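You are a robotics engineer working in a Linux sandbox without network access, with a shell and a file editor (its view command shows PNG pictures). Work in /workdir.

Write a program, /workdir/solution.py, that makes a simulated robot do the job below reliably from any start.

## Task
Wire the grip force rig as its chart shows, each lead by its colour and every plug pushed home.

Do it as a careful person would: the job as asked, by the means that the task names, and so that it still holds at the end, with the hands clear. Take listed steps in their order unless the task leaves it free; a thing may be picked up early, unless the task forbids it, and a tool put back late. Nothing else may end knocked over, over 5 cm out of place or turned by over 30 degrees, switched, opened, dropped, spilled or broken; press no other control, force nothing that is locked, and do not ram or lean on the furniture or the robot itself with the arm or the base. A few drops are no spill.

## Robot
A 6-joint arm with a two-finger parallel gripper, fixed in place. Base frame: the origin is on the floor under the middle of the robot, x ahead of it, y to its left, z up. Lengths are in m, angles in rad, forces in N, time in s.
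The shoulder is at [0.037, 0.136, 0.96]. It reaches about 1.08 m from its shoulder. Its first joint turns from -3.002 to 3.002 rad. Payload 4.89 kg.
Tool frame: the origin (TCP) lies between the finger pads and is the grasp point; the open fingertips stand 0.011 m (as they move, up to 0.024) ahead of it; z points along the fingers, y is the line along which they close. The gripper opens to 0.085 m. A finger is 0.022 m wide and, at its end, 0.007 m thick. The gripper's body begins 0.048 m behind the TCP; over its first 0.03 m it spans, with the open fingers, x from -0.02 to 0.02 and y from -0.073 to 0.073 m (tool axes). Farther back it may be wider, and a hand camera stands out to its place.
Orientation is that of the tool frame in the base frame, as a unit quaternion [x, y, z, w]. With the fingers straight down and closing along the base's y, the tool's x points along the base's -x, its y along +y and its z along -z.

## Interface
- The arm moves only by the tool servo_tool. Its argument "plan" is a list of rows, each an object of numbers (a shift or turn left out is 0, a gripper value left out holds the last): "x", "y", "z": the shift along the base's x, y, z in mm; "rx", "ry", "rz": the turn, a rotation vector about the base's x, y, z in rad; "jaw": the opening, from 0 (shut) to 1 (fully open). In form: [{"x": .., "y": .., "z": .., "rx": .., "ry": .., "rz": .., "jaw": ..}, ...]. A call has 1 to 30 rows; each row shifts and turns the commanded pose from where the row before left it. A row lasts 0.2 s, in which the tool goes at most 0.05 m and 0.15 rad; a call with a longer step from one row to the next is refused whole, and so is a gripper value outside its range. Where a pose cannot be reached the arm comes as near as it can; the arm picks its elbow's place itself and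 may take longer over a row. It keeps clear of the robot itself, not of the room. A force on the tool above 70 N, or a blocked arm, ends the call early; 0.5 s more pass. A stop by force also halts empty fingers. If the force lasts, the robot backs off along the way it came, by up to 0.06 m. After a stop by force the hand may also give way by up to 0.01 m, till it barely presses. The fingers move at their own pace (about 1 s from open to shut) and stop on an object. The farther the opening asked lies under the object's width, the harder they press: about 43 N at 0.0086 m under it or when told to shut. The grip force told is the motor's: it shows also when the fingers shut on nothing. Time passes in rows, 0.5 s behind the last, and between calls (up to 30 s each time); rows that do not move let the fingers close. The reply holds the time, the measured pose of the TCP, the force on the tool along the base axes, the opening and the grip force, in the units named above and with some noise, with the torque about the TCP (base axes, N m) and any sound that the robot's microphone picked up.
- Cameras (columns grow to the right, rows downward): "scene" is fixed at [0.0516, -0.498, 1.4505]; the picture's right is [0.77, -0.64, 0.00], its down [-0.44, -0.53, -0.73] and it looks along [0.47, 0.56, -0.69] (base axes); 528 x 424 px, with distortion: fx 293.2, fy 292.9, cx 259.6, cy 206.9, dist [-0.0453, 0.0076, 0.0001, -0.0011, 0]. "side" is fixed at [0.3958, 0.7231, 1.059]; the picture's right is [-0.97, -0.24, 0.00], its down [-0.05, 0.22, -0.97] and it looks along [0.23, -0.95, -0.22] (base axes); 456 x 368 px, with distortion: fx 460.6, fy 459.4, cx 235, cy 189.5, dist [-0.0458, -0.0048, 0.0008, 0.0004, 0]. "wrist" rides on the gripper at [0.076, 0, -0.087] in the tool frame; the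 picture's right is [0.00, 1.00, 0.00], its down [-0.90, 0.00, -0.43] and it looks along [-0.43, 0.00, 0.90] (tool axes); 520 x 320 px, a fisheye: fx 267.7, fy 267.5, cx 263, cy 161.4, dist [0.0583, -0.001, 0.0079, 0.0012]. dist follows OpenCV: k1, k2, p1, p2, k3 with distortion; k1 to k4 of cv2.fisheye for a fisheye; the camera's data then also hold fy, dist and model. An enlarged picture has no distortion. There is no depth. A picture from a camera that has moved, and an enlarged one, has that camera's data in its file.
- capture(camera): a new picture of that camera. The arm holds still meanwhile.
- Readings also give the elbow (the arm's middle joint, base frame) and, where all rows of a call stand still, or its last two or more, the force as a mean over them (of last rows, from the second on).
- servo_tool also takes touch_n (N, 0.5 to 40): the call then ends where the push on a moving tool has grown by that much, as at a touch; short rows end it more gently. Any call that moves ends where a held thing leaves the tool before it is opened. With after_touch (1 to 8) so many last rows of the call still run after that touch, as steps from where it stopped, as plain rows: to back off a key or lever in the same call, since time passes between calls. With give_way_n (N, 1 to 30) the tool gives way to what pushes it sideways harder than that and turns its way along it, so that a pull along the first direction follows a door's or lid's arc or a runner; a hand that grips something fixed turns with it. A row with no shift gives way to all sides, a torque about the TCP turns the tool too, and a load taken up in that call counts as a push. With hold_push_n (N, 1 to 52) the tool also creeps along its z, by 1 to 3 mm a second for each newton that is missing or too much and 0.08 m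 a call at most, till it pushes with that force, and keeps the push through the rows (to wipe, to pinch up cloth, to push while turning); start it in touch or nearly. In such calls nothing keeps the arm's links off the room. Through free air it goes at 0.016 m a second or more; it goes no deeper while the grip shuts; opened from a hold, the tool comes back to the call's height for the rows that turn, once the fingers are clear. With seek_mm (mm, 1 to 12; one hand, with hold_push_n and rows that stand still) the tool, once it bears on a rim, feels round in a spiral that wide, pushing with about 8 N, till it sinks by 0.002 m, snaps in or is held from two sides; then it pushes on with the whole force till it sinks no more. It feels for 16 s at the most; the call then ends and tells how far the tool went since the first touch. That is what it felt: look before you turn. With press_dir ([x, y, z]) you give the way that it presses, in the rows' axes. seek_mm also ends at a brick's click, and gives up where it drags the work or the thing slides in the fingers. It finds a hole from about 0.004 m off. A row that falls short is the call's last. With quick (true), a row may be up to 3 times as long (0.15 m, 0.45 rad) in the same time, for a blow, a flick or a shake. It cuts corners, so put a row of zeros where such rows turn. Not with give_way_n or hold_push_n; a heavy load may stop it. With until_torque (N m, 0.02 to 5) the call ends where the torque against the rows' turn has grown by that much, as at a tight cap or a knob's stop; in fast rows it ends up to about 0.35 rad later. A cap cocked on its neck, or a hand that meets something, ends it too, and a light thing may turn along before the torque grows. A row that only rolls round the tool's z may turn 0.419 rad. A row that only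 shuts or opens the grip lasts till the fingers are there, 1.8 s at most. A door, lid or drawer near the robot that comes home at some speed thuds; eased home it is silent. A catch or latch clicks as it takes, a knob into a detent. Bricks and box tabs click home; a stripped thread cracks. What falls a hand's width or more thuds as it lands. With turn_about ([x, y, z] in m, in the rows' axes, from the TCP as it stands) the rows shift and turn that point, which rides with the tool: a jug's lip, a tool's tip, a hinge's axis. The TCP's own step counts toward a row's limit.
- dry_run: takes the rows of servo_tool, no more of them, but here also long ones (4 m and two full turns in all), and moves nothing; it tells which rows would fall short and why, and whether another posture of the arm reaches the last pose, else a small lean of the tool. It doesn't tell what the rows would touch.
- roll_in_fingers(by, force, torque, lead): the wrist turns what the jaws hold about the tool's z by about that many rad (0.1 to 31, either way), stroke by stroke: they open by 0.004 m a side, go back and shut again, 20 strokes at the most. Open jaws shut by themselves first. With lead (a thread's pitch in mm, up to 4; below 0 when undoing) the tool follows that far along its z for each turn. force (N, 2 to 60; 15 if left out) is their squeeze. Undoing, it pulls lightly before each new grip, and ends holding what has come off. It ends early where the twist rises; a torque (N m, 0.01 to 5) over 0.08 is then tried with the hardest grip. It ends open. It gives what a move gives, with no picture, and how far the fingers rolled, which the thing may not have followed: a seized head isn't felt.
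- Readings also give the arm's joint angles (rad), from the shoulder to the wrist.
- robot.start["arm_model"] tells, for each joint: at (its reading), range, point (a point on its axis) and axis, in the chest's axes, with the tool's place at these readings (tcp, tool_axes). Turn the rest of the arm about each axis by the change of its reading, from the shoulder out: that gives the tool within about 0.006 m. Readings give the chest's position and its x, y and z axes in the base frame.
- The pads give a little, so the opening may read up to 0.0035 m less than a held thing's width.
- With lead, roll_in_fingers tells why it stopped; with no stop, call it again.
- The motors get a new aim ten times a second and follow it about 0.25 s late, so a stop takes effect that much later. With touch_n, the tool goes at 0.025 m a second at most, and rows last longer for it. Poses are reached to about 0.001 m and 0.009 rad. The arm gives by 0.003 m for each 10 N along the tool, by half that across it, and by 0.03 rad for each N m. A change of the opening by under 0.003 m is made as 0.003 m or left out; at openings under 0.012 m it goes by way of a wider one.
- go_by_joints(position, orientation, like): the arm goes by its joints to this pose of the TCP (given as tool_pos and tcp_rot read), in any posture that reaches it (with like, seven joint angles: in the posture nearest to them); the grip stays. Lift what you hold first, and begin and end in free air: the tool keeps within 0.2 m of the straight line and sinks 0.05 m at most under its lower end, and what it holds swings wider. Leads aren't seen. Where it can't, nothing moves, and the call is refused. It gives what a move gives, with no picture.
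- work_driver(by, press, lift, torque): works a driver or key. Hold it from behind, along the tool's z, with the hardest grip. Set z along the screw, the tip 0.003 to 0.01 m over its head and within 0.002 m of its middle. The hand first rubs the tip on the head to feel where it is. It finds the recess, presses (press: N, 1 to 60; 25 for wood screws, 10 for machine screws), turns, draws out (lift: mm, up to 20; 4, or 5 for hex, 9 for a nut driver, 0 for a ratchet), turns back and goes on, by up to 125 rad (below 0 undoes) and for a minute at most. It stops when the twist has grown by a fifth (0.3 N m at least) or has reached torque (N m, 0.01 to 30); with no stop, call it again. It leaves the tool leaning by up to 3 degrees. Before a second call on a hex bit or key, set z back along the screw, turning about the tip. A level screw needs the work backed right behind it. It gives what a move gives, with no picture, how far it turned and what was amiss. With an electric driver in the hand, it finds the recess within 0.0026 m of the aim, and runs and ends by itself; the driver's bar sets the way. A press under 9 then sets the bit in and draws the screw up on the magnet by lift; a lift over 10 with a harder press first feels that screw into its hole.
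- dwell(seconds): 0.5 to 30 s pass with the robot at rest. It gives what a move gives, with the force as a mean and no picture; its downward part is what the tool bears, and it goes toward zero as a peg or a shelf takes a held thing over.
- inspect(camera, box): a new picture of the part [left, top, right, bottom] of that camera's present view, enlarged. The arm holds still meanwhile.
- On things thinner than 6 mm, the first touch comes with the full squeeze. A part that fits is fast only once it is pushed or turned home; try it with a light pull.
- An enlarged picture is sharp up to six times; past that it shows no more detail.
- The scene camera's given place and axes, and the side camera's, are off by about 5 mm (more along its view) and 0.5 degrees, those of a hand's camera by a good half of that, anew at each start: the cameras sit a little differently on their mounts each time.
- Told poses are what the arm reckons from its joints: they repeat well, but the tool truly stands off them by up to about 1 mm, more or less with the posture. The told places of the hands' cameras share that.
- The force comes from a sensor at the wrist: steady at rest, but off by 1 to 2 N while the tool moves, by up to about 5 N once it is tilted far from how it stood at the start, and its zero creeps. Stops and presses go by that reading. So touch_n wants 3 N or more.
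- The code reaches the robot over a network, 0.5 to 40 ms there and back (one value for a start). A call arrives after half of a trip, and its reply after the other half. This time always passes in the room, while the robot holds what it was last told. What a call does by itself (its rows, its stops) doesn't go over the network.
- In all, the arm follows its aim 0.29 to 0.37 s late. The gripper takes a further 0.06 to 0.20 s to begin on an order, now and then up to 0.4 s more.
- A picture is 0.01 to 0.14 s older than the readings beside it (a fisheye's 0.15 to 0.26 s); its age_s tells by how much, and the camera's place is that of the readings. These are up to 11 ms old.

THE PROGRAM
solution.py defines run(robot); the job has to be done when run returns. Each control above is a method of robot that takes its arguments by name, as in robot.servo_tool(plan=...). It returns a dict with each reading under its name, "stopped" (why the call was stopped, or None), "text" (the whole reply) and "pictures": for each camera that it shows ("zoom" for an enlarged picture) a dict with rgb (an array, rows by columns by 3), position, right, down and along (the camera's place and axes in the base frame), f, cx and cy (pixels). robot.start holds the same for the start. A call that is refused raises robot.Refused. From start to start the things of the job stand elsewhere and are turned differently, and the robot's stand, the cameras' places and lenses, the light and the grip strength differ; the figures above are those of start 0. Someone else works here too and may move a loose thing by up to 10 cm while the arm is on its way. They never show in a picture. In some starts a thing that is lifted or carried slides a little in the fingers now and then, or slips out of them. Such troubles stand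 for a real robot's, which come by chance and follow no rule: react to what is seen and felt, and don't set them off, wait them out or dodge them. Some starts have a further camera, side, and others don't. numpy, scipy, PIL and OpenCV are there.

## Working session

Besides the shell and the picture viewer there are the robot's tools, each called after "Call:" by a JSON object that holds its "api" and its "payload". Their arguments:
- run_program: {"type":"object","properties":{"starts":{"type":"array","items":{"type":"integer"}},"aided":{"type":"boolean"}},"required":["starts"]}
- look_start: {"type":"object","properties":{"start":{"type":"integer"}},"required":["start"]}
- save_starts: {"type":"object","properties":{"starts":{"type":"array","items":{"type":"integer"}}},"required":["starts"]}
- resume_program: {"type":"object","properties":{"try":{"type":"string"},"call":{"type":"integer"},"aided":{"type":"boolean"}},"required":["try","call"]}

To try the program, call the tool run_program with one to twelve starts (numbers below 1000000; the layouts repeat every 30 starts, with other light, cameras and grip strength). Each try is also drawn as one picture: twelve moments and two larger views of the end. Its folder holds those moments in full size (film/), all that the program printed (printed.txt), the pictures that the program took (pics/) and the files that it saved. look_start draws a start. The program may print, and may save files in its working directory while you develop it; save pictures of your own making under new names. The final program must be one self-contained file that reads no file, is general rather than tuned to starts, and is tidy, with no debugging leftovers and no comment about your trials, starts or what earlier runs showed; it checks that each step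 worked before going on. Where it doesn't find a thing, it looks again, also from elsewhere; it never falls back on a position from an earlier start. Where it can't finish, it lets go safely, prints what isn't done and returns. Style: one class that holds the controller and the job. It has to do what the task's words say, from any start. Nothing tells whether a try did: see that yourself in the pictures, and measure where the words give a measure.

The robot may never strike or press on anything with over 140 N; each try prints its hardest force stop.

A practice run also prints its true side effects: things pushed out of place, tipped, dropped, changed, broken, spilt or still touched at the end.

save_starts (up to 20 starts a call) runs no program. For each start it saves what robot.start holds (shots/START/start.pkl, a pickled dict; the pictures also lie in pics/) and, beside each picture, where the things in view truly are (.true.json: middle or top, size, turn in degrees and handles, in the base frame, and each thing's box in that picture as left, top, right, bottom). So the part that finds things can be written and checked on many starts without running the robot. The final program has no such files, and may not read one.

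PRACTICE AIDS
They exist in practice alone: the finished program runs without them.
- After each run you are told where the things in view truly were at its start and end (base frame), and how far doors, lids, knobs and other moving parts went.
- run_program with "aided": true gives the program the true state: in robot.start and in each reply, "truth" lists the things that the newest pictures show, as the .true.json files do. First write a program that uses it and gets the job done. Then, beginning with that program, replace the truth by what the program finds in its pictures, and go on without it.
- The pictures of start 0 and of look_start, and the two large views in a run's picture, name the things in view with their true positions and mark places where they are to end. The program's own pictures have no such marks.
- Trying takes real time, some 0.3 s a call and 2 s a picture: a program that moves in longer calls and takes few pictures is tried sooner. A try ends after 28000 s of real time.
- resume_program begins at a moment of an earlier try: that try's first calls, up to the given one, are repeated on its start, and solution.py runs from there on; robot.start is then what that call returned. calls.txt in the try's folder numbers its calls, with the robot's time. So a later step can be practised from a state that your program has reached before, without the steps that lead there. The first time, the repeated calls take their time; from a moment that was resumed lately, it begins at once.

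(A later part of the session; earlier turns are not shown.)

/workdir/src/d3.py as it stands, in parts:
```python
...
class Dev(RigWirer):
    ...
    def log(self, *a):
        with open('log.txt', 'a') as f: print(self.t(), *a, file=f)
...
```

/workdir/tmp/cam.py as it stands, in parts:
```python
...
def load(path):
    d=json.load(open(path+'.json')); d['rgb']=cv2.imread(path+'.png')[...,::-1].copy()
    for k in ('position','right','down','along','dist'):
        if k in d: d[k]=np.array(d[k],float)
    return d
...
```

```bash
cd /workdir && cat src/c2.py
```

```text
    # ------------------------------------------------------------ handling a plug

    def lean_for(self, grip, socket):
        """The pitch with which the hand reaches both the grip and the socket, if there is one; None if none will do."""
        stops = [(on_rig(self.rig, grip.spot, 0.002), self.rig[3] + grip.angle)]
        if socket is not None:
            stops.append((on_rig(self.rig, (SOCKET_AT[socket], 0.017), SOCKET_HEIGHT - 0.004), self.rig[3]))
        return least_lean(*stops)

    def take_hold(self, grip, floor=0.0):
        """Comes down round a plug or cord and shuts the fingers; False if they met something or hold amiss."""
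        def over(spot, height):
            return tcp_for(on_rig(self.rig, spot, floor + height), yaw, self.lean)

        yaw = self.hand_yaw(grip.angle, on_rig(self.rig, grip.spot, 0))
        landing = spots_round(grip.spot, grip.angle, -grip.run_up, 0)
        over_cords, over_table = 0.005, 0.0015
        self.travel((over(landing, CLEAR_HEIGHT - FINGER_REACH), yaw, self.lean), opening=grip.width + GRIP_PLAY)
        self.travel((over(landing, 0.05), yaw, self.lean), step=0.02)
        self.settle(over(landing, 0.05), yaw)
        way = [(landing, over_cords), (grip.spot, over_cords)] if grip.run_up else []
        way.append((grip.spot, min(over_cords, grip.height - 0.0063) if grip.crowded else over_table))
        if self.creep(*[(over(*stop), yaw) for stop in way]):
            short = self.position - over(grip.spot, over_table)
            if short[2] > 0.0045 or np.linalg.norm(short[:2]) > 0.003:
                return False
            self.travel((self.position + 0.0007 * UP, yaw, self.lean))
        self.set_opening(0)
        return grip.height - 0.0012 < self.opening < grip.width + 0.0019

    def let_go(self, back_out=0.0):
        self.set_opening(self.opening + GRIP_PLAY + 0.002)
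        self.back_away(back_out)
        self.rise()

    def back_away(self, distance):
        """Goes backward, low, from under whatever crosses the plug; returns why it stopped early, or None."""
        lifted = self.position + 0.004 * UP
        return distance and self.creep((lifted, self.yaw), (lifted - distance * heading(self.yaw), self.yaw), limit=5)

    def lower(self):
        """Brings what is held straight down on the table."""
        self.creep((self.above(tcp_for(0.002 * UP, self.yaw, self.lean)[2]), self.yaw))

    def lay_down(self, grip, spot, roll=0.0):
        """Takes what is held to a spot and leaves the plug there, pointing at the rig and rolled by so much."""
        over = on_rig(self.rig, spots_round(spot, 0, -grip.to_plug, 0), CARRY_HEIGHT - FINGER_REACH)
        if self.opening > 0.001:
            self.creep((self.above(CARRY_HEIGHT), self.yaw), (tcp_for(over, self.rig[3], self.lean), self.rig[3]),
                       limit=6)
        if self.opening > 0.001 and roll:
            self.topple(roll)
        elif self.opening > 0.001:
            self.lower()
        self.let_go()

    def hold_by_top(self, grip):
        """Shifts the hold on a plug that lies on its side to the upper half of it."""
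        self.set_opening(self.opening + GRIP_PLAY)
        self.creep((self.above(tcp_for(0.008 * UP, self.yaw, self.lean)[2]), self.yaw))
        self.set_opening(grip.height - 0.004)

    def topple(self, roll):
        """Sets the held plug down rolled about its axis, and draws the lower finger from under it."""
        away = -np.sign(roll) * leftward(self.yaw)
        self.servo([servo_row(twist=roll / 10 * heading(self.yaw))] * 10 + [servo_row()] * 2)
        self.servo([servo_row((self.above(0.018) - self.position) / 14)] * 14, touch_n=4)
        self.servo([servo_row(0.003 * UP)] + [servo_row()] * 2)
        self.set_opening(self.opening + 0.005)
        self.servo([servo_row(0.005 * away)] * 7 + [servo_row(0.005 * (away + UP))] * 8, touch_n=7)

    def plug_in_view(self, shape, front, below):
        """Where a plug shows, expected with its front so far ahead of the TCP and its axis so far below it.

        Returns how far ahead its front seems to be, going by the rear and by the front edge of its top.
        These differ where the plug is tilted.
        """
        level = self.turn * hand_turn(0, self.lean).inv()
        middle = self.position + level.apply([front - BODY_LENGTH / 2, 0, shape.height / 2 - below])
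        edges = held_edges(self.look_at(middle, 0.03), middle, self.yaw, shape)
        return front - BODY_LENGTH / 2 + edges + (TOP_LENGTH, 0)

    def carry_in(self, grip, socket):
        """Carries the held plug to its socket and pushes it home; returns the setback that was met, or None."""
        kind, yaw = SOCKET_KIND[socket], self.rig[3]
        shape, ahead, mouth = PLUGS[kind], heading(yaw), socket_places(self.rig)[socket]
        below = self.position[2] - self.above(shape.height / 2)[2]
        pads, leeway = PAD_REACH * np.sin(self.lean), 0.0012 * (1 + 2.7 * self.lean)
        if self.back_away(grip.back_out):
            return "held back"
        expected = pads + grip.to_plug + BODY_LENGTH / 2
        fronts = self.plug_in_view(shape, expected, below)
        front = np.median([expected, *fronts])
        if np.ptp(fronts) > 2.5 * leeway and self.setbacks[self.wiring[socket]].count("askew") < 2:
            return "askew"
        if not 0.017 < front - pads < 0.03:
            return "held amiss"
        home = mouth - front * ahead + below * UP
        stand_off = home - (shape.pin + 0.016) * ahead
        way_in = on_rig(self.rig, spot_of(self.rig, stand_off - 0.015 * ahead), CARRY_HEIGHT)
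        if self.creep((self.above(CARRY_HEIGHT), self.yaw), (way_in, yaw), (stand_off, yaw), limit=6):
            return "held back"
        self.settle(stand_off, yaw)
        if min(abs(self.plug_in_view(shape, expected, below) - fronts)) > leeway or self.opening < grip.width - 0.003:
            return "slipped"
        hole = hole_middle(self.look_at(mouth, 0.025), mouth, yaw, kind, 0.0025)
        if hole is not None:
            home += leftward(yaw) * ((hole - mouth) @ leftward(yaw))
        self.settle(home - (shape.pin + 0.003) * ahead, yaw)
        return None if self.push(home, shape.pin) else "would not go in"

    def push(self, home, pin):
        """Pushes the held plug on till it stops, feeling for the hole if the pin meets the rim.

        True if it snapped in; else it is drawn out again.
        """
        ahead = heading(self.rig[3])
        self.servo([servo_row()] * 3)
        rest, snapped, sought, gap = self.force, False, False, np.inf
        self.servo([servo_row(0.002 * ahead)] * 8, touch_n=5)
        for _ in range(30):
            snapped |= "snap" in self.reading["text"]
            self.servo([servo_row(0.002 * ahead)] + [servo_row()] * 2)
            last_gap, gap, push = gap, (home - self.position) @ ahead, (rest - self.force) @ ahead
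            stalled = last_gap - gap < 0.0004
            if push > MOST_PUSH or gap < -0.007 or (snapped and (stalled or push > 25)):
                break
            if stalled and gap > 0.004 and push > (28 if sought else 12):
                if sought:
                    break
                sought, gap = True, np.inf
                self.ease_off(rest)
                self.servo([servo_row()] * 2, hold_push_n=12, seek_mm=4, press_dir=ahead.tolist())
        snapped |= "snap" in self.reading["text"]
        self.ease_off(rest)
        if not snapped:
            way_out = pin + 0.012 - (home - self.position) @ ahead
            self.travel((self.position - way_out * ahead, self.yaw, self.lean), step=0.003)
        return snapped

    def ease_off(self, rest):
        """Lets the push on a plug die away."""
        ahead = heading(self.rig[3])
        for _ in range(5):
            push = (rest - self.force) @ ahead
            if push < 3:
                break
            self.servo([servo_row(-(push - 1) / ARM_STIFFNESS * ahead)] + [servo_row()] * 2)

    def see_home(self, socket):
        """Whether its plug is seen to be home in a socket; one that stands out from it is pressed in first."""
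        for _ in range(3):
            self.hover((SOCKET_AT[socket], 0.09), 0.24, 0.0)
            view = self.look_at(on_rig(self.rig, (SOCKET_AT[socket], 0.045), SOCKET_HEIGHT), 0.065, hand_open=True)
            standing = standing_out(view, self.rig, socket, self.wiring[socket])
            if standing is None or standing < 0.003:
                return standing is not None
            self.press_again(socket, standing)
        raise RuntimeError(f"a {self.wiring[socket]} plug does not go quite home")

    def press_again(self, socket, standing):
        """Takes a plug that stands out from its socket and pushes it on; if it will not go, lays it on the table."""
        shape, behind, along = PLUGS[SOCKET_KIND[socket]], GRIP_BEHIND_FRONT[0], SOCKET_AT[socket]
        grip = grip_at(np.array([along, standing + behind]), 0.0, behind - BODY_LENGTH / 2, shape)
        self.lean = self.lean_for(grip, socket)
        held = self.take_hold(grip, SOCKET_HEIGHT - shape.height / 2 - 0.009)
        if held and not self.push(self.position + standing * heading(self.rig[3]), shape.pin):
            self.lay_down(grip, np.array([along, 0.1]))
        else:
            self.let_go()

    # ------------------------------------------------------------ the job

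    def sockets_of(self, colour):
        return [socket for socket, wired in enumerate(self.wiring) if wired == colour]

    def next_move(self, top, loose):
        """The loose plug to take next, and its socket; no socket if it has to be drawn out of another's way first.

        Leads that are begun and leads that lie on top come early; those that would cover or shut in others, late.
        """
        def shut_in_by(plug):
            return [other for other in loose if other is not plug and other.grip and shuts_in(plug.socket, other)]

        def cost(plug):
            others = [other for other in loose if other.colour != plug.colour]
            buried = any(lies_under(top, plug.colour, colour) for colour in {other.colour for other in others})
            return (4 * len(shut_in_by(plug)) + 3 * (buried + (plug.fellow_at is None) + (plug.grip is None))
                    + 30 * past_fellow(plug, SOCKET_AT[plug.socket])
                    + 0.7 * sum(under_loop(other, self.sockets_of(plug.colour)) for other in others)
                    - 2 * (plug.colour in self.seated.values()) + 2 * (len(self.setbacks[plug.colour]) // 3)
                    - 0.3 * (plug.spot[1] < 0.065) + np.linalg.norm(plug.spot - (SOCKET_AT[plug.socket], 0.03)))

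        best = min(loose, key=cost)
        for other in shut_in_by(best):
            if len(self.setbacks[other.colour]) < 2:
                return other, None
        return best, best.socket

    def choose_grip(self, plug, socket, near, table):
        """A grip on the plug's body if one can be had, else on its cord; it also sets the hand's lean for it."""
        setbacks = self.setbacks[plug.colour]
        by_cord = cord_grips(near, plug, self.seated) or cord_grips(table, plug, self.seated)
        tried = 4 * (setbacks.count("cord missed") + setbacks.count("drawn out")) % max(len(by_cord), 1)
        grips = by_cord[tried:] + by_cord[:tried]
        grips.insert(len(grips) if setbacks[-2:] == ["missed"] * 2 else 0, body_grip(near, plug, self.seated))
        for grip in filter(None, grips):
            lean = self.lean_for(grip, None if grip.by_cord else socket)
            if lean is not None:
                self.lean = lean
                grip.crowded |= setbacks[-1:] == ["missed"] and not grip.by_cord
                return grip
        return None

    def work_on(self, table, rough, socket):
        """One go at a plug: puts it into the socket if it can be taken as it lies, else lays it where it can.

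        Returns the setback that was met, or None if the plug is home.
        """
        plug, near = self.look_closely(rough)
        if plug is None:
            self.phantoms.append(rough)
            return "not there"
        grip = self.choose_grip(plug, socket, near, table)
        if grip is None:
            return "no grip"
        if not self.take_hold(grip):
            self.let_go(grip.run_up)
            return "cord missed" if grip.by_cord else "missed"
        roll = 0.0
        if plug.kind in ("flat", "square") and not (grip.by_cord or -0.0008 < self.opening - grip.width < 0.00055):
            if self.opening < grip.width:
                self.hold_by_top(grip)
            setback, roll = "not flat", TOPPLING_ROLL * (-1) ** self.setbacks[plug.colour].count("not flat")
            self.back_away(grip.back_out)
        elif socket is None or grip.by_cord:
            setback = "drawn out"
            self.back_away(grip.back_out)
        else:
            setback = self.carry_in(grip, socket)
        if setback is None:
            self.let_go()
            return None
        tethers = [((SOCKET_AT[end], 0.04 - grip.to_plug), 0.235 - grip.to_plug)
                   for end in self.sockets_of(plug.colour) if end in self.seated]
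        self.lay_down(grip, free_spot(table, rough, [*tethers, (spot_of(self.rig, ARM_ROOT), 0.9)]), roll)
        return None if setback == "would not go in" and self.see_home(socket) else setback

    def all_home(self):
        """Looks at every socket; a plug that has come out and is found on the table counts as loose again."""
        for socket, colour in sorted(self.seated.items()):
            if not self.see_home(socket):
                if any(self.look_closely(plug)[0] for plug in find_plugs(self.survey(), colour, SOCKET_KIND[socket])):
                    del self.seated[socket]
                    return False
        return True

    def wire(self):
        """Takes one loose plug after another till all are seen to be home."""
        searches = 0
        for _ in range(MOST_GOES):
            if len(self.seated) == len(SOCKET_AT):
                if self.all_home():
                    return
                continue
            table = self.survey(SURVEY_SHIFTS[searches % len(SURVEY_SHIFTS)])
            loose = self.loose_plugs(table)
            if searches > 2 * len(SURVEY_SHIFTS):
                raise RuntimeError("no plug is found that can be taken")
            setback = "not there"
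            if loose:
                plug, socket = self.next_move(table, loose)
                setback = self.work_on(table, plug, socket)
                if setback:
                    self.setbacks[plug.colour].append(setback)
                else:
                    self.seated[socket] = plug.colour
                    self.setbacks[plug.colour].clear()
            else:
                self.phantoms.clear()
            searches = searches + 1 if setback in ("not there", "no grip") else 0
        raise RuntimeError("too many goes went wrong")

    def withdraw(self):
        """Sets down whatever is held and takes the hand clear."""
        if self.opening < 0.02 and self.reading["grasp_force"] > 5:
            self.lower()
            self.set_opening(self.opening + GRIP_PLAY)
        self.creep((self.above(FREE_HEIGHT), self.yaw))

    def do_job(self):
        try:
            self.find_rig()
            self.read_chart()
            self.feel_table()
            self.wire()
        except (RuntimeError, self.robot.Refused) as problem:
            empty = [socket + 1 for socket in range(len(SOCKET_AT)) if socket not in self.seated]
            print(f"Not done: {problem}. Sockets still empty, counted from the left: {empty}")
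            if self.rig is not None:
                self.withdraw()
```

```bash
cd /workdir && cat src/d1.py src/f1.py; cat tmp/t24.py; cat tmp/ed.py; cat tmp/lg2.sh
```

```text
import pickle, traceback
_so = standing_out
def standing_out(view, rig, socket, colour):
    r = _so(view, rig, socket, colour)
    W.D.append(dict(check=view.picture, group=(socket,), rig=rig, err=W.mount_error))
    W.chk.append(None if r is None else round(float(r) * 1000, 1))
    if socket == 9: W.log('check', W.chk)
    return r
_hm = hole_middle
def hole_middle(view, mouth, yaw, kind, slack=0.0015):
    r = _hm(view, mouth, yaw, kind, slack)
    if slack > .002: W.log('  hole', None if r is None else ((r - mouth) * 1000).round(1))
    return r
_fs = free_spot
def free_spot(*a):
    r = _fs(*a); W.log('  lay', r.round(3)); return r
class Dev(RigWirer):
    D = []; chk = []; stops = ''; L = None
    def t(self): return round(self.reading.get('time_s', 0))
    def log(self, *a):
        with open('log.txt', 'a') as f: print(self.t(), *a, file=f)
    def top(self, top):
        C=dict(black=(0,0,0),grey=(255,0,255),red=(0,0,255),blue=(255,0,0),yellow=(0,200,255))
        o=np.full(top.seen.shape+(3,),255.)*(0.8+0.2*top.seen[...,None])
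        for c in C: o+=top.shares[c][...,None]*(np.array(C[c])-255.)
        cv2.imwrite(f"top{self.t():04d}.png",np.clip(o,0,255).astype(np.uint8))
    def look_at(self, *a, **k):
        self.view = super().look_at(*a, **k); self.views.append(self.view.picture); return self.view
    views = []
    def survey(self, *a):
        self.views = []
        r = super().survey(*a); self.top(r)
        self.D.append(dict(survey=self.views, args=a, time=self.t(), rig=self.rig, err=self.mount_error, seated=dict(self.seated))); self.views = []
        return r
    def look_closely(self, rough):
        p, top = super().look_closely(rough); self.top(top)
        self.D.append(dict(close=self.view.picture, rough=rough, time=self.t(), rig=self.rig, err=self.mount_error, seated=dict(self.seated)))
        return p, top
    def feel_table(self):
        z = self.rig[2]; super().feel_table(); self.log(''.join(c[-1] for c in self.wiring), self.rig.round(4), round(z, 4))
    def choose_grip(self, plug, socket, near, table):
        g = super().choose_grip(plug, socket, near, table)
        self.log('plug', plug.colour, socket, plug.spot.round(3), round(np.degrees(plug.angle)), round(plug.score, 2),
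                 g and ('CORD %d ' % (g.to_plug*1000)) * g.by_cord + 'crowded ' * bool(g.crowded) + f'{g.run_up*1e3:.0f}/{g.back_out*1e3:.0f}' + (f' lean {self.lean:.2f}' if self.lean else ''))
        return g
    def take_hold(self, grip, *a):
        r = super().take_hold(grip, *a)
        if not r: self.log('  hold failed', self.opening, self.above(0)[2] - self.position[2], self.reading['stopped'])
        return r
    def work_on(self, table, rough, socket):
        r = super().work_on(table, rough, socket)
        if r: self.log('SETBACK', r, rough.colour, rough.spot.round(3))
        return r
    def topple(self, roll):
        super().topple(roll); self.log('  TOPPLE', roll, self.low)
    def set_opening(self, o):
        self.low = round(self.position[2] - self.above(0)[2], 4), self.force.round(); super().set_opening(o)
    def press_again(self, *a):
        self.log('PRESS', a); super().press_again(*a)
    def plug_in_view(self, shape, front, below):
        r = super().plug_in_view(shape, front, below)
        T=[t for t in (self.robot.truth or []) if 'plug' in t['name']]
        t=min(T,key=lambda t:np.linalg.norm(t['centre']-self.position)) if T else None
        e=t and (hand_turn(self.yaw).inv().apply(t['centre']-self.position)*[-1000,1000,1000]+[(39-shape.pin*1000)/2,0,0]).round(1).tolist()+[t['tilt']]
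        self.log(f'  see {front*1e3:.1f} {below*1e3:.1f}:', (r*1000).round(1), self.opening, e)
        self.D.append(dict(pic=self.view.picture,shape=shape,front=front,below=below,lean=self.lean,pos=self.position,quat=self.turn.as_quat(),err=self.mount_error,rig=self.rig,truth=t,time=self.t()))
        return r
    def push(self, home, pin):
        self.L, self.home, self.rest = [], home, None
        r = super().push(home, pin); self.log('  push', ' '.join(self.L[2:]), self.top_force, round(self.pitch - self.lean, 3), r); self.L = None
        return r
    def creep(self, *stops, limit=4):
        r = super().creep(*stops, limit=limit)
        if r and self.seated is not None and self.t() > 55: self.log('  STOP', limit, spot_of(self.rig, self.position).round(3), round(self.position[2] - self.above(0)[2], 3), self.force.round(), self.opening, r[:60])
        return r
    def servo(self, rows, **o):
        r = super().servo(rows, **o)
        if self.L is not None:
            if self.rest is None: self.rest = self.force; self.top_force = self.force * 0
            f = self.force - self.rest
            if f[0] < self.top_force[0]: self.top_force = f.round()
            self.L.append('SEEK' * ('seek_mm' in o) + f"{(self.home - self.position)[0]*1e3:.1f}/{-f[0]:.0f}" + '!' * ('snap' in self.reading['text']))
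        if r and 'touch_n' not in o and 'seek_mm' not in o: self.log('ENDED', r[:150], self.position)
        for l in self.reading['text'].split('\n'):
            if l.startswith('stops so far') and l != self.stops: self.stops = l; self.log('FORCE', l, o, self.position)
            if l.startswith('heard') and l != 'heard: snap': self.log(l)
            if 'short' in l or 'reach' in l: self.log('SHORT', l[:150])
        return r
class Spy:
    def __init__(s, r): s.r=r; s.start=r.start; s.Refused=r.Refused; s.truth=None
    def __getattr__(s, n):
        def f(**k):
            x=getattr(s.r,n)(**k); s.truth=x.get('truth'); return x
        return f
def run(robot):
    global W
    W=Dev(Spy(robot))
    try: W.do_job()
    except Exception: W.log(traceback.format_exc()[-700:]); print('CRASH')
    pickle.dump(W.D,open('data.pkl','wb'))


def run(robot):
    RigWirer(robot).do_job()
from rp import *
import collections
out=collections.defaultdict(list)
for run in sorted(glob.glob('runs/01[5679]_*')):
    try: D=data(run[5:])
    except Exception: continue
    for d in D:
        if 'pic' in d and 'shape' in d and d['shape'].pin_width>.01:
            sh=d['shape']; turn=Rotation.from_quat(d['quat']); level=turn*hand_turn(0,d['lean']).inv()
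            mid=d['pos']+level.apply([d['front']-.015,0,-d['below']]); a=turn.as_matrix().T[1]; yaw=np.arctan2(-a[0],a[1])
            v=as_view(d['pic'],d['err']); rolls=span(-.8,.8,.025)
            m=np.array([held_edges(v,mid,yaw,sh,r)[0] for r in rolls])
            out[sh.width].append((np.degrees(rolls[m.argmax()]),run[5:],d['time'],m.max()/m[32]))
pickle.dump(dict(out),open('tmp/rolls.pkl','wb'))
for w,L in out.items():
    r=np.array([l[0] for l in L]); print(w,len(r),np.percentile(r,[1,5,25,50,75,95,99]))
    print([(round(l[0]),l[1].replace('_start','/'),l[2],round(float(l[3]),2)) for l in L if abs(l[0])>3.5])
def sub(f,*pairs):
    s=open(f).read()
    for a,b in zip(pairs[::2],pairs[1::2]):
        assert a in s,(f,a)
        s=s.replace(a,b)
    open(f,'w').write(s)
def cut(f,a,b,new):
    s=open(f).read(); i=s.index(a); j=s.index(b,i) if b else len(s)
    open(f,'w').write(s[:i]+new+s[j:])
# only the unusual lines
for d in "$@"; do echo "== $d $(grep -m1 ky runs/$d/log.txt | awk '{print $(NF-2), $NF}') maxpush $(grep ' push ' runs/$d/log.txt | sed 's/.*\[ *-\([0-9]*\)\..*/\1/' | sort -n | tail -1)"; grep -v -e ' hole' -e ' see ' -e ky -e '  lay ' runs/$d/log.txt | awk '/ push /{ if ($0 ~ /SEEK|False/) print; next} / plug /{ if ($0 ~ / 0\/0( lean.*)?$/ && $0 !~ /CORD|None/) next} {print}' | cut -c1-210 | sed 's/stopped in row [0-9]*: the force on the tool changed.*/touch/'; done
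```

```bash
cd /workdir && for d in runs/01[569]_*; do [ -f $d/log.txt ] && grep -H -e 'hold failed' -e 'TOPPLE' -e SETBACK $d/log.txt | cut -c6-140; done | sed 's/\/log.txt//' | awk '{print}' | head -150
```

```text
015_start12:489   hold failed 0.0208 -0.03324450821104552 stopped in row 12: the force on the tool changed by as much as was as
015_start12:500 SETBACK missed red [0.283 0.081]
015_start12:730   hold failed 0.0024 -0.02554450821104548 None
015_start12:744 SETBACK missed grey [0.354 0.114]
015_start12:773   hold failed 0.0024 -0.029244508211045517 None
015_start12:788 SETBACK missed grey [0.364 0.115]
015_start12:856 SETBACK drawn out grey [0.372 0.116]
015_start13:420 SETBACK drawn out grey [0.196 0.051]
015_start14:354 SETBACK held back yellow [0.514 0.067]
015_start2:580   hold failed 0.0061 -0.025750672735547542 None
015_start2:594 SETBACK missed grey [0.336 0.14 ]
015_start2:626   hold failed 0.0071 -0.029750672735547545 None
015_start2:640 SETBACK missed grey [0.345 0.134]
015_start2:694 SETBACK drawn out grey [0.353 0.131]
015_start5:510 SETBACK drawn out red [0.296 0.051]
015_start6:618   hold failed 0.0068 -0.024853249498450136 None
015_start6:632 SETBACK missed blue [0.463 0.091]
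015_start6:688 SETBACK held amiss blue [0.471 0.071]
015_start6:778   hold failed 0.0016 -0.026253249498450093 None
015_start6:789 SETBACK cord missed red [0.352 0.07 ]
015_start6:839 SETBACK drawn out red [0.352 0.071]
015_start8:707 SETBACK drawn out red [0.305 0.045]
015_start8:757 SETBACK held back red [0.317 0.07 ]
015_start9:111 SETBACK drawn out black [0.091 0.027]
015_start9:349 SETBACK drawn out grey [0.254 0.047]
015_start9:736   hold failed 0.0033 -0.025638946656817763 None
015_start9:750 SETBACK missed blue [0.572 0.116]
015_start9:780   hold failed 0.0059 -0.029938946656817844 None
015_start9:795 SETBACK missed blue [0.585 0.109]
015_start9:849 SETBACK drawn out blue [0.597 0.104]
016_start16:286   hold failed 0.02 -0.03352674829735114 stopped in row 12: the force on the tool changed by as much as was aske
016_start16:297 SETBACK missed red [0.404 0.119]
016_start17:108 SETBACK drawn out red [0.248 0.033]
016_start17:658   hold failed 0.0 -0.0563980243550658 None
016_start17:748 SETBACK slipped grey [0.296 0.118]
016_start17:970 SETBACK drawn out grey [0.19 0.11]
016_start17:1024 SETBACK askew grey [0.166 0.136]
016_start17:1102 SETBACK slipped grey [0.188 0.154]
016_start17:1142 SETBACK drawn out grey [0.184 0.068]
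016_start17:1172   hold failed 0.0025 -0.03369802435506586 None
016_start17:1189 SETBACK missed grey [0.202 0.076]
016_start17:1216   hold failed 0.0025 -0.03389802435506584 stopped in row 2: the force on the tool passed its limit at 70 N (th
016_start17:1227 SETBACK missed grey [0.214 0.07 ]
016_start17:1266 SETBACK drawn out grey [0.221 0.074]
016_start19:112 SETBACK drawn out grey [0.235 0.027]
016_start19:452 SETBACK drawn out red [0.249 0.061]
016_start19:720 SETBACK drawn out blue [0.56  0.074]
016_start23:665 SETBACK drawn out blue [0.449 0.081]
016_start23:806 SETBACK slipped blue [0.495 0.059]
016_start23:853 SETBACK held amiss blue [0.509 0.08 ]
016_start23:875   hold failed 0.0231 -0.03305931610037105 stopped in row 13: the force on the tool changed by as much as was as
016_start23:886 SETBACK missed blue [0.513 0.075]
016_start23:936 SETBACK drawn out blue [0.516 0.067]
016_start23:1025 SETBACK slipped blue [0.571 0.09 ]
016_start23:1064 SETBACK drawn out blue [0.435 0.05 ]
016_start23:1092   hold failed 0.0133 -0.02975931610037108 None
016_start23:1103 SETBACK missed blue [0.443 0.076]
016_start23:1160 SETBACK drawn out blue [0.443 0.079]
016_start23:1189   hold failed 0.0133 -0.024959316100371054 None
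016_start23:1200 SETBACK missed blue [0.488 0.087]
016_start23:1225   hold failed 0.0133 -0.029459316100371113 None
016_start23:1236 SETBACK missed blue [0.487 0.087]
016_start23:1289 SETBACK drawn out blue [0.487 0.088]
016_start23:1335 SETBACK held amiss blue [0.512 0.1  ]
016_start23:1363   hold failed 0.0133 -0.028959316100371058 None
016_start23:1374 SETBACK missed blue [0.517 0.117]
016_start23:1400   hold failed 0.0133 -0.0285593161003711 None
016_start23:1411 SETBACK missed blue [0.506 0.101]
016_start23:1464 SETBACK drawn out blue [0.504 0.1  ]
016_start23:1492   hold failed 0.0129 -0.025759316100371077 None
016_start23:1503 SETBACK missed blue [0.551 0.11 ]
016_start23:1528   hold failed 0.0129 -0.02875931610037108 None
016_start23:1539 SETBACK missed blue [0.551 0.11 ]
016_start23:1590 SETBACK drawn out blue [0.552 0.11 ]
016_start23:1618   hold failed 0.0129 -0.024859316100371065 None
016_start23:1629 SETBACK missed blue [0.563 0.117]
016_start23:1656   hold failed 0.0129 -0.029459316100371113 None
016_start23:1668 SETBACK missed blue [0.561 0.117]
016_start23:1718 SETBACK drawn out blue [0.561 0.117]
016_start23:1749   hold failed 0.0227 -0.0386593161003711 stopped in row 11: the force on the tool changed by as much as was as
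016_start23:1760 SETBACK missed blue [0.591 0.163]
016_start23:1822 SETBACK askew blue [0.594 0.165]
016_start23:1850   hold failed 0.0129 -0.024959316100371054 None
016_start23:1861 SETBACK missed blue [0.564 0.146]
016_start23:1890   hold failed 0.0129 -0.029259316100371136 None
016_start23:1901 SETBACK missed blue [0.564 0.145]
016_start23:1917 SETBACK no grip blue [0.564 0.146]
016_start23:1942   hold failed 0.0129 -0.025859316100371066 None
016_start23:1953 SETBACK missed blue [0.568 0.148]
016_start23:1982   hold failed 0.0129 -0.028259316100371135 None
016_start23:1993 SETBACK missed blue [0.564 0.145]
016_start23:2021   hold failed 0.0 -0.026259316100371133 None
016_start23:2032 SETBACK cord missed blue [0.564 0.145]
016_start23:2124 SETBACK slipped blue [0.591 0.14 ]
016_start23:2153   hold failed 0.0123 -0.03645931610037112 stopped in row 11: the force on the tool changed by as much as was a
016_start23:2164 SETBACK cord missed blue [0.452 0.083]
016_start23:2179 SETBACK no grip blue [0.456 0.08 ]
016_start23:2230 SETBACK drawn out blue [0.454 0.082]
016_start23:2259   hold failed 0.0129 -0.025659316100371088 None
016_start23:2270 SETBACK missed blue [0.533 0.135]
016_start23:2299   hold failed 0.0133 -0.02875931610037108 None
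016_start23:2310 SETBACK missed blue [0.533 0.135]
016_start24:532 SETBACK drawn out red [0.297 0.046]
016_start25:389 SETBACK drawn out red [0.298 0.049]
016_start25:652 SETBACK drawn out red [0.398 0.052]
016_start27:521 SETBACK drawn out red [0.202 0.059]
016_start27:646 SETBACK drawn out red [0.299 0.039]
016_start27:714 SETBACK slipped grey [0.273 0.212]
016_start27:915 SETBACK drawn out red [0.278 0.065]
019_start17:109 SETBACK drawn out red [0.249 0.033]
019_start17:785 SETBACK askew red [0.265 0.09 ]
019_start23:503 SETBACK drawn out blue [0.449 0.081]
019_start23:535   hold failed 0.0059 -0.024450420730282918 None
019_start23:550 SETBACK missed blue [0.423 0.102]
019_start29:533 SETBACK drawn out grey [0.263 0.041]
019_start29:732 SETBACK drawn out black [0.103 0.028]
019_start32:398 SETBACK drawn out yellow [0.542 0.027]
019_start32:661   TOPPLE 0.95 (np.float64(0.029), array([ 2.,  0., -1.]))
019_start32:672 SETBACK not flat grey [0.336 0.138]
019_start32:790   TOPPLE -0.95 (np.float64(0.0292), array([-0., -2.,  2.]))
019_start32:802 SETBACK not flat grey [0.233 0.139]
019_start32:845   TOPPLE 0.95 (np.float64(0.0293), array([ 2., -0., -1.]))
019_start32:857 SETBACK not flat grey [0.271 0.171]
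019_start32:972   TOPPLE -0.95 (np.float64(0.0293), array([-1., -2.,  2.]))
019_start32:996 SETBACK not flat grey [0.221 0.179]
019_start32:1042   TOPPLE 0.95 (np.float64(0.0291), array([ 1.,  0., -1.]))
019_start32:1053 SETBACK not flat grey [0.258 0.196]
019_start32:1095   TOPPLE -0.95 (np.float64(0.0293), array([-1., -2.,  1.]))
019_start32:1107 SETBACK not flat grey [0.219 0.179]
019_start32:1153   TOPPLE 0.95 (np.float64(0.0294), array([ 1., -0., -1.]))
019_start32:1164 SETBACK not flat grey [0.244 0.195]
019_start32:1210   TOPPLE -0.95 (np.float64(0.0294), array([-1., -2.,  2.]))
019_start32:1222 SETBACK not flat grey [0.195 0.194]
019_start39:104 SETBACK drawn out black [0.091 0.028]
019_start39:351 SETBACK drawn out grey [0.254 0.048]
019_start39:688 SETBACK drawn out yellow [0.538 0.042]
019_start39:889 SETBACK held back yellow [0.504 0.089]
019_start42:519 SETBACK drawn out grey [0.267 0.03 ]
019_start42:635 SETBACK would not go in black [0.253 0.093]
019_start44:450 SETBACK drawn out yellow [0.526 0.068]
019_start49:167 SETBACK drawn out grey [0.235 0.027]
019_start49:354 SETBACK drawn out grey [0.334 0.043]
019_start49:676 SETBACK drawn out blue [0.561 0.074]
019_start55:402 SETBACK drawn out red [0.297 0.049]
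019_start55:664 SETBACK drawn out red [0.398 0.052]
019_start57:524 SETBACK drawn out red [0.203 0.061]
019_start57:590 SETBACK slipped black [0.106 0.136]
019_start57:718 SETBACK drawn out grey [0.32  0.061]
019_start57:768 SETBACK drawn out red [0.298 0.039]
```

```bash
cd /workdir && for d in runs/01[569]_*; do [ -f $d/log.txt ] && grep -H ' push ' $d/log.txt | grep -e SEEK -e False | cut -c6-260; done | sed 's/\/log.txt//'; python - <<'E'
import pickle,numpy as np
o=pickle.load(open('/workdir/tmp/rolls.pkl','rb'))
for w,L in o.items():
    print(w,len(L),[(round(l[0]),l[1].replace('_start','/'),l[2],round(float(l[3]),2)) for l in L if abs(l[0])>3.5])
E
```

```text
015_start2:334   push 7.3/4 7.0/13 7.4/2 SEEK2.7/8 2.6/7 2.4/12 0.6/16 0.5/21 -3.2/21! -3.3/21 -2.9/3 [-21.  -1.   6.] -0.07 True
016_start17:634   push 5.7/3 5.1/9 4.6/14 3.9/19 3.6/24 2.5/30 2.3/33 -9.9/0 [-33.   2.   9.] -0.002 False
016_start17:736   push 4.9/8 4.7/15 4.7/18 4.9/25 4.7/33 4.0/37 2.5/38 1.0/39 -0.8/39 -2.3/40 -5.0/39 -7.4/37 -7.2/3 [-40.  -3.   2.] -0.008 False
016_start17:1090   push 5.0/7 5.0/15 4.9/19 4.8/26 4.6/31 3.3/36 2.2/37 -0.9/33 -4.4/29 -4.5/33 -4.6/40 -4.7/48 -5.3/53 -4.5/5 -4.1/1 [-53.   1.   6.] -0.002 False
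016_start19:661   push 13.1/7 13.0/12 12.9/18 12.9/4 13.0/2 SEEK3.6/8 3.5/6 3.2/10 1.7/13 -0.2/13 -1.8/14! -2.0/20 -1.8/5 -1.7/0 [-20.   4.   5.] -0.056 True
016_start19:937   push 11.5/7 11.4/12 11.5/5 11.8/0 SEEK4.7/7 4.6/6 4.5/10 3.2/16 2.2/21 2.1/23 -1.0/23 -2.3/24! -2.6/30 -2.2/1 [-30.   1.   9.] -0.074 True
016_start23:1013   push 8.4/7 8.3/15 8.3/19 8.0/25 6.8/28 6.1/30 5.2/34 4.6/37 3.5/40 2.2/42 0.8/44 -0.6/44 -3.2/44 -5.0/44 -11.9/33 -10.5/4 -10.8/2 [-44.   1.  -2.] -0.006 False
016_start23:2112   push 6.1/7 5.5/10 5.3/17 5.3/24 5.2/28 4.8/34 2.3/34 1.1/35 -1.4/34 -3.7/35 -5.7/34 -7.7/33 -7.2/6 -6.4/2 [-35.   1.   2.] -0.006 False
019_start28:253   push 8.0/8 7.9/13 8.1/1 SEEK2.7/7 2.6/7 2.4/13 2.3/17 -1.1/14 -1.9/18! -2.7/22 -3.0/26 -2.6/3 -2.6/2 [-26.  -0.   3.] -0.056 True
019_start28:484   push 7.1/4 6.3/7 5.1/11 4.7/13 4.8/5 4.9/1 SEEK3.5/9 3.4/7 3.3/14 3.2/18 2.0/23 -0.2/22! -1.0/26 -0.6/2 [-26.  -1.   5.] -0.04 True
019_start28:645   push 12.2/7 12.0/13 12.2/4 12.2/-0 SEEK1.8/7 1.7/6 0.9/10 -0.9/11! -1.0/18 -0.8/1 [-18.   2.   4.] -0.018 True
019_start32:1293   push 7.0/6 6.9/11 6.7/20 7.0/2 SEEK3.9/7 3.8/7 3.6/14 3.5/21 3.0/24 2.8/29 -3.5/17! -3.5/22 -3.3/3 -3.2/-0 [-29.   1.   6.] -0.026 True
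019_start42:609   push 4.7/7 4.2/12 4.0/16 4.2/4 4.3/1 SEEK2.0/8 1.9/8 1.7/13 1.5/22 1.8/27 1.5/33 0.1/35 -1.8/36 -3.0/38 -4.8/38 -6.7/37 -8.8/37 -8.3/2 20.5/-0 [-38.  -2.   6.] 0.008 False
019_start44:781   push 8.0/6 7.9/13 8.0/3 8.1/1 SEEK3.9/8 3.8/5 3.7/13 2.2/16 2.0/22 1.9/26 -2.3/19! -2.5/25 -2.1/4 -2.0/0 [-26.  -1.   8.] -0.062 True
019_start55:345   push 6.3/5 5.0/8 4.9/12 5.0/3 SEEK4.4/8 4.2/7 4.1/13 4.0/20 2.4/23 2.2/28 2.1/33 -2.8/25! -2.9/28 -2.5/3 -2.5/2 [-33.  -0.   9.] -0.042 True
0.017 173 [(6, '016/17', 772, 1.51), (4, '016/17', 783, 1.26), (21, '016/17', 1048, 6.14), (21, '016/17', 1065, 4.6), (10, '016/27', 743, 2.93), (10, '016/27', 760, 3.87), (7, '019/32', 1245, 2.36), (7, '019/32', 1261, 1.95)]
0.015 174 [(21, '015/6', 665, 1.44), (-30, '016/23', 762, 1.18), (17, '016/23', 832, 14.71), (46, '016/23', 965, 14.79), (46, '016/23', 984, 16.95), (-26, '016/23', 1316, 5.0), (13, '016/23', 1798, 1.21), (36, '016/23', 2066, 7.54), (37, '016/23', 2087, 18.71)]
```

```bash
cd /workdir && cat > tmp/t25.py <<'E'
import glob,re,numpy as np,collections
R=collections.defaultdict(list)
for f in sorted(glob.glob('runs/01[2-9]_*/log.txt')):
    col=None
    for l in open(f):
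        if ' plug ' in l: col=l.split()[2]
        if ' push ' in l:
            toks=re.findall(r'(SEEK)?(-?\d+\.\d)/(-?\d+)(!?)',l)
            seq=[]
            for s,g,p,e in toks:
                if s or e: break
                seq.append((float(g),int(p)))
            ok=l.strip().endswith('True'); seek='SEEK' in l
            def at(F):
                for g,p in seq:
                    if p>F: return g
                return None
            pk=int(re.search(r'\[ *-?(\d+)\.',l).group(1))
            R[col].append((at(12),at(17),at(21),ok,seek,pk,f[5:-8],l.split()[0]))
for c,L in R.items():
    N=[l for l in L if l[3] and not l[4]]
    print(c,len(L),len(N),'peak',np.percentile([l[5] for l in N],[5,50,95,100]))
    for i in range(3):
        v=[l[i] for l in N if l[i] is not None]
        print('   ',i,len(v),np.percentile(v,[5,50,90,99,100]) if v else '')
    for l in L:
        if l[4] or not l[3]: print('      ',l)
E
python tmp/t25.py; python - <<'E'
import sys; sys.path.insert(0,'/workdir/tmp')
import os; os.chdir('/workdir')
E
grep ' see ' runs/019_start32/log.txt | tail -4;  grep ' see ' runs/016_start27/log.txt | sed -n '/^7[46]/p'; grep ' see ' runs/016_start17/log.txt | sed -n '/^\(77\|78\|104\|106\)/p'; grep ' see ' runs/016_start23/log.txt | sed -n '/^\(83\|96\|98\|131\|206\|208\)/p'
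```

```text
red 86 78 peak [16. 22. 26. 30.]
    0 46 [2.3  3.5  4.   4.43 4.7 ]
    1 21 [2.   2.9  3.1  3.28 3.3 ]
    2 0 
       (2.3, None, None, False, False, 20, '012_start0', '96')
       (None, None, None, False, False, 15, '012_start0', '155')
       (None, None, None, False, False, 17, '012_start11', '460')
       (2.3, None, None, False, False, 23, '012_start11', '547')
       (2.7, None, None, False, False, 20, '013_start0', '100')
       (None, None, None, False, False, 20, '013_start0', '162')
       (2.8, None, None, False, False, 23, '013_start11', '382')
       (2.8, -0.0, None, False, False, 26, '013_start11', '585')
black 87 77 peak [15. 20. 26. 28.]
    0 41 [2.  3.1 4.1 4.5 4.5]
    1 18 [1.855 2.5   3.4   3.732 3.8  ]
    2 2 [1.75 2.2  2.6  2.69 2.7 ]
       (None, None, None, False, False, 19, '012_start0', '214')
       (4.0, 2.3, None, False, False, 21, '012_start0', '275')
       (None, None, None, False, False, 15, '012_start11', '92')
       (2.3, None, None, False, False, 15, '012_start11', '147')
       (None, None, None, False, False, 18, '013_start0', '225')
       (3.3, 2.6, None, False, False, 25, '013_start0', '293')
       (None, None, None, False, False, 18, '013_start11', '644')
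       (None, None, None, False, False, 20, '013_start11', '707')
       (4.7, None, None, True, True, 26, '019_start28', '484')
       (4.0, None, None, False, True, 38, '019_start42', '609')
grey 95 80 peak [14.   18.5  26.35 49.  ]
    0 59 [1.05  3.    4.    5.736 6.2  ]
    1 25 [1.92  2.9   3.68  5.956 6.1  ]
    2 9 [1.9   2.9   3.92  5.792 6.   ]
       (None, None, None, False, False, 16, '012_start0', '337')
       (4.3, 2.6, None, False, False, 25, '012_start0', '438')
       (4.2, 3.0, 3.0, False, False, 23, '012_start11', '648')
       (7.3, None, None, False, False, 0, '012_start11', '827')
       (None, None, None, False, False, 16, '013_start0', '353')
       (3.4, 3.3, None, False, False, 20, '013_start0', '427')
       (5.1, 2.5, 2.5, False, False, 31, '013_start11', '767')
       (7.0, None, None, True, True, 21, '015_start2', '334')
       (4.6, 3.9, 3.6, False, False, 33, '016_start17', '634')
       (4.7, 4.7, 4.9, False, False, 40, '016_start17', '736')
       (5.0, 4.9, 4.8, False, False, 53, '016_start17', '1090')
       (7.9, None, None, True, True, 26, '019_start28', '253')
       (6.7, 6.7, None, True, True, 29, '019_start32', '1293')
       (7.9, None, None, True, True, 26, '019_start44', '781')
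       (None, None, None, True, True, 33, '019_start55', '345')
blue 96 84 peak [14.15 18.   22.85 27.  ]
    0 46 [1.35 3.1  4.05 4.51 4.6 ]
    1 10 [1.17  2.85  3.32  3.482 3.5  ]
    2 3 [2.81  2.9   3.14  3.194 3.2  ]
       (3.2, None, None, False, False, 25, '012_start0', '537')
       (None, None, None, False, False, 18, '012_start0', '599')
       (4.1, None, None, False, False, 18, '012_start11', '201')
       (None, None, None, False, False, 16, '012_start11', '258')
       (2.7, None, None, False, False, 19, '013_start0', '487')
       (2.7, None, None, False, False, 15, '013_start0', '563')
       (1.1, None, None, False, False, 16, '013_start11', '152')
       (2.1, None, None, False, False, 23, '013_start11', '214')
       (None, None, None, True, True, 30, '016_start19', '937')
       (8.3, 8.3, 8.0, False, False, 44, '016_start23', '1013')
       (5.3, 5.3, 5.3, False, False, 35, '016_start23', '2112')
       (12.0, None, None, True, True, 18, '019_start28', '645')
yellow 86 77 peak [15.  20.  26.2 30. ]
    0 43 [2.31  3.4   4.18  4.632 4.8  ]
    1 18 [1.915 3.    3.63  3.866 3.9  ]
    2 4 [1.93 2.1  2.8  3.07 3.1 ]
       (2.9, 2.1, None, False, False, 24, '012_start0', '671')
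       (-0.3, None, None, False, False, 21, '012_start0', '794')
       (None, None, None, False, False, 20, '012_start11', '347')
       (None, None, None, False, False, 17, '012_start11', '406')
       (3.9, 2.8, None, False, False, 20, '013_start0', '631')
       (None, None, None, False, False, 18, '013_start0', '699')
       (None, None, None, False, False, 20, '013_start11', '272')
       (None, None, None, False, False, 19, '013_start11', '326')
       (12.9, 12.9, None, True, True, 20, '016_start19', '661')
885   see 20.5 19.1: [19.8 19.6] 0.0151 [18.9, -0.5, 18.9, 90]
902   see 20.5 19.1: [19.9 19.8] 0.0151 [18.4, 0.4, 19.9, 90]
1245   see 20.5 20.7: [20.8 20.9] 0.0171 [19.1, 0.6, 20.0, 90]
1261   see 20.5 20.7: [20.4 20.5] 0.0171 [18.8, -0.0, 20.2, 90]
743   see 20.5 20.9: [21.1 20.9] 0.0175 [18.0, 0.1, 18.5, 87]
760   see 20.5 20.9: [20.9 20.8] 0.0175 [18.3, 0.3, 18.9, 87]
772   see 20.5 19.7: [24.3 22.6] 0.017 [20.3, 0.0, 18.1, 85]
783   see 20.5 19.7: [24.2 27.4] 0.017 [20.8, 0.3, 18.8, 85]
1048   see 20.5 21.0: [22.7 23.3] 0.0177 [19.7, -0.5, 19.4, 90]
1065   see 20.5 21.0: [22.4 23. ] 0.0177 [19.6, 0.1, 19.2, 90]
832   see 20.5 18.4: [13.3 12.9] 0.0164 [18.2, -1.3, 13.3, 75]
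965   see 22.5 19.2: [24.9 25.5] 0.0161 [21.8, -0.1, 16.1, 88]
984   see 22.5 19.2: [24.9 25.5] 0.0161 [21.6, -0.0, 16.2, 88]
1316   see 20.5 23.3: [14.  13.7] 0.0161 [19.5, -1.0, 13.2, 83]
2066   see 20.5 19.0: [25.9 25.6] 0.0168 [21.3, 0.0, 14.5, 81]
2087   see 20.5 19.0: [28.1 25.5] 0.0168 [20.6, -0.9, 14.9, 81]
```

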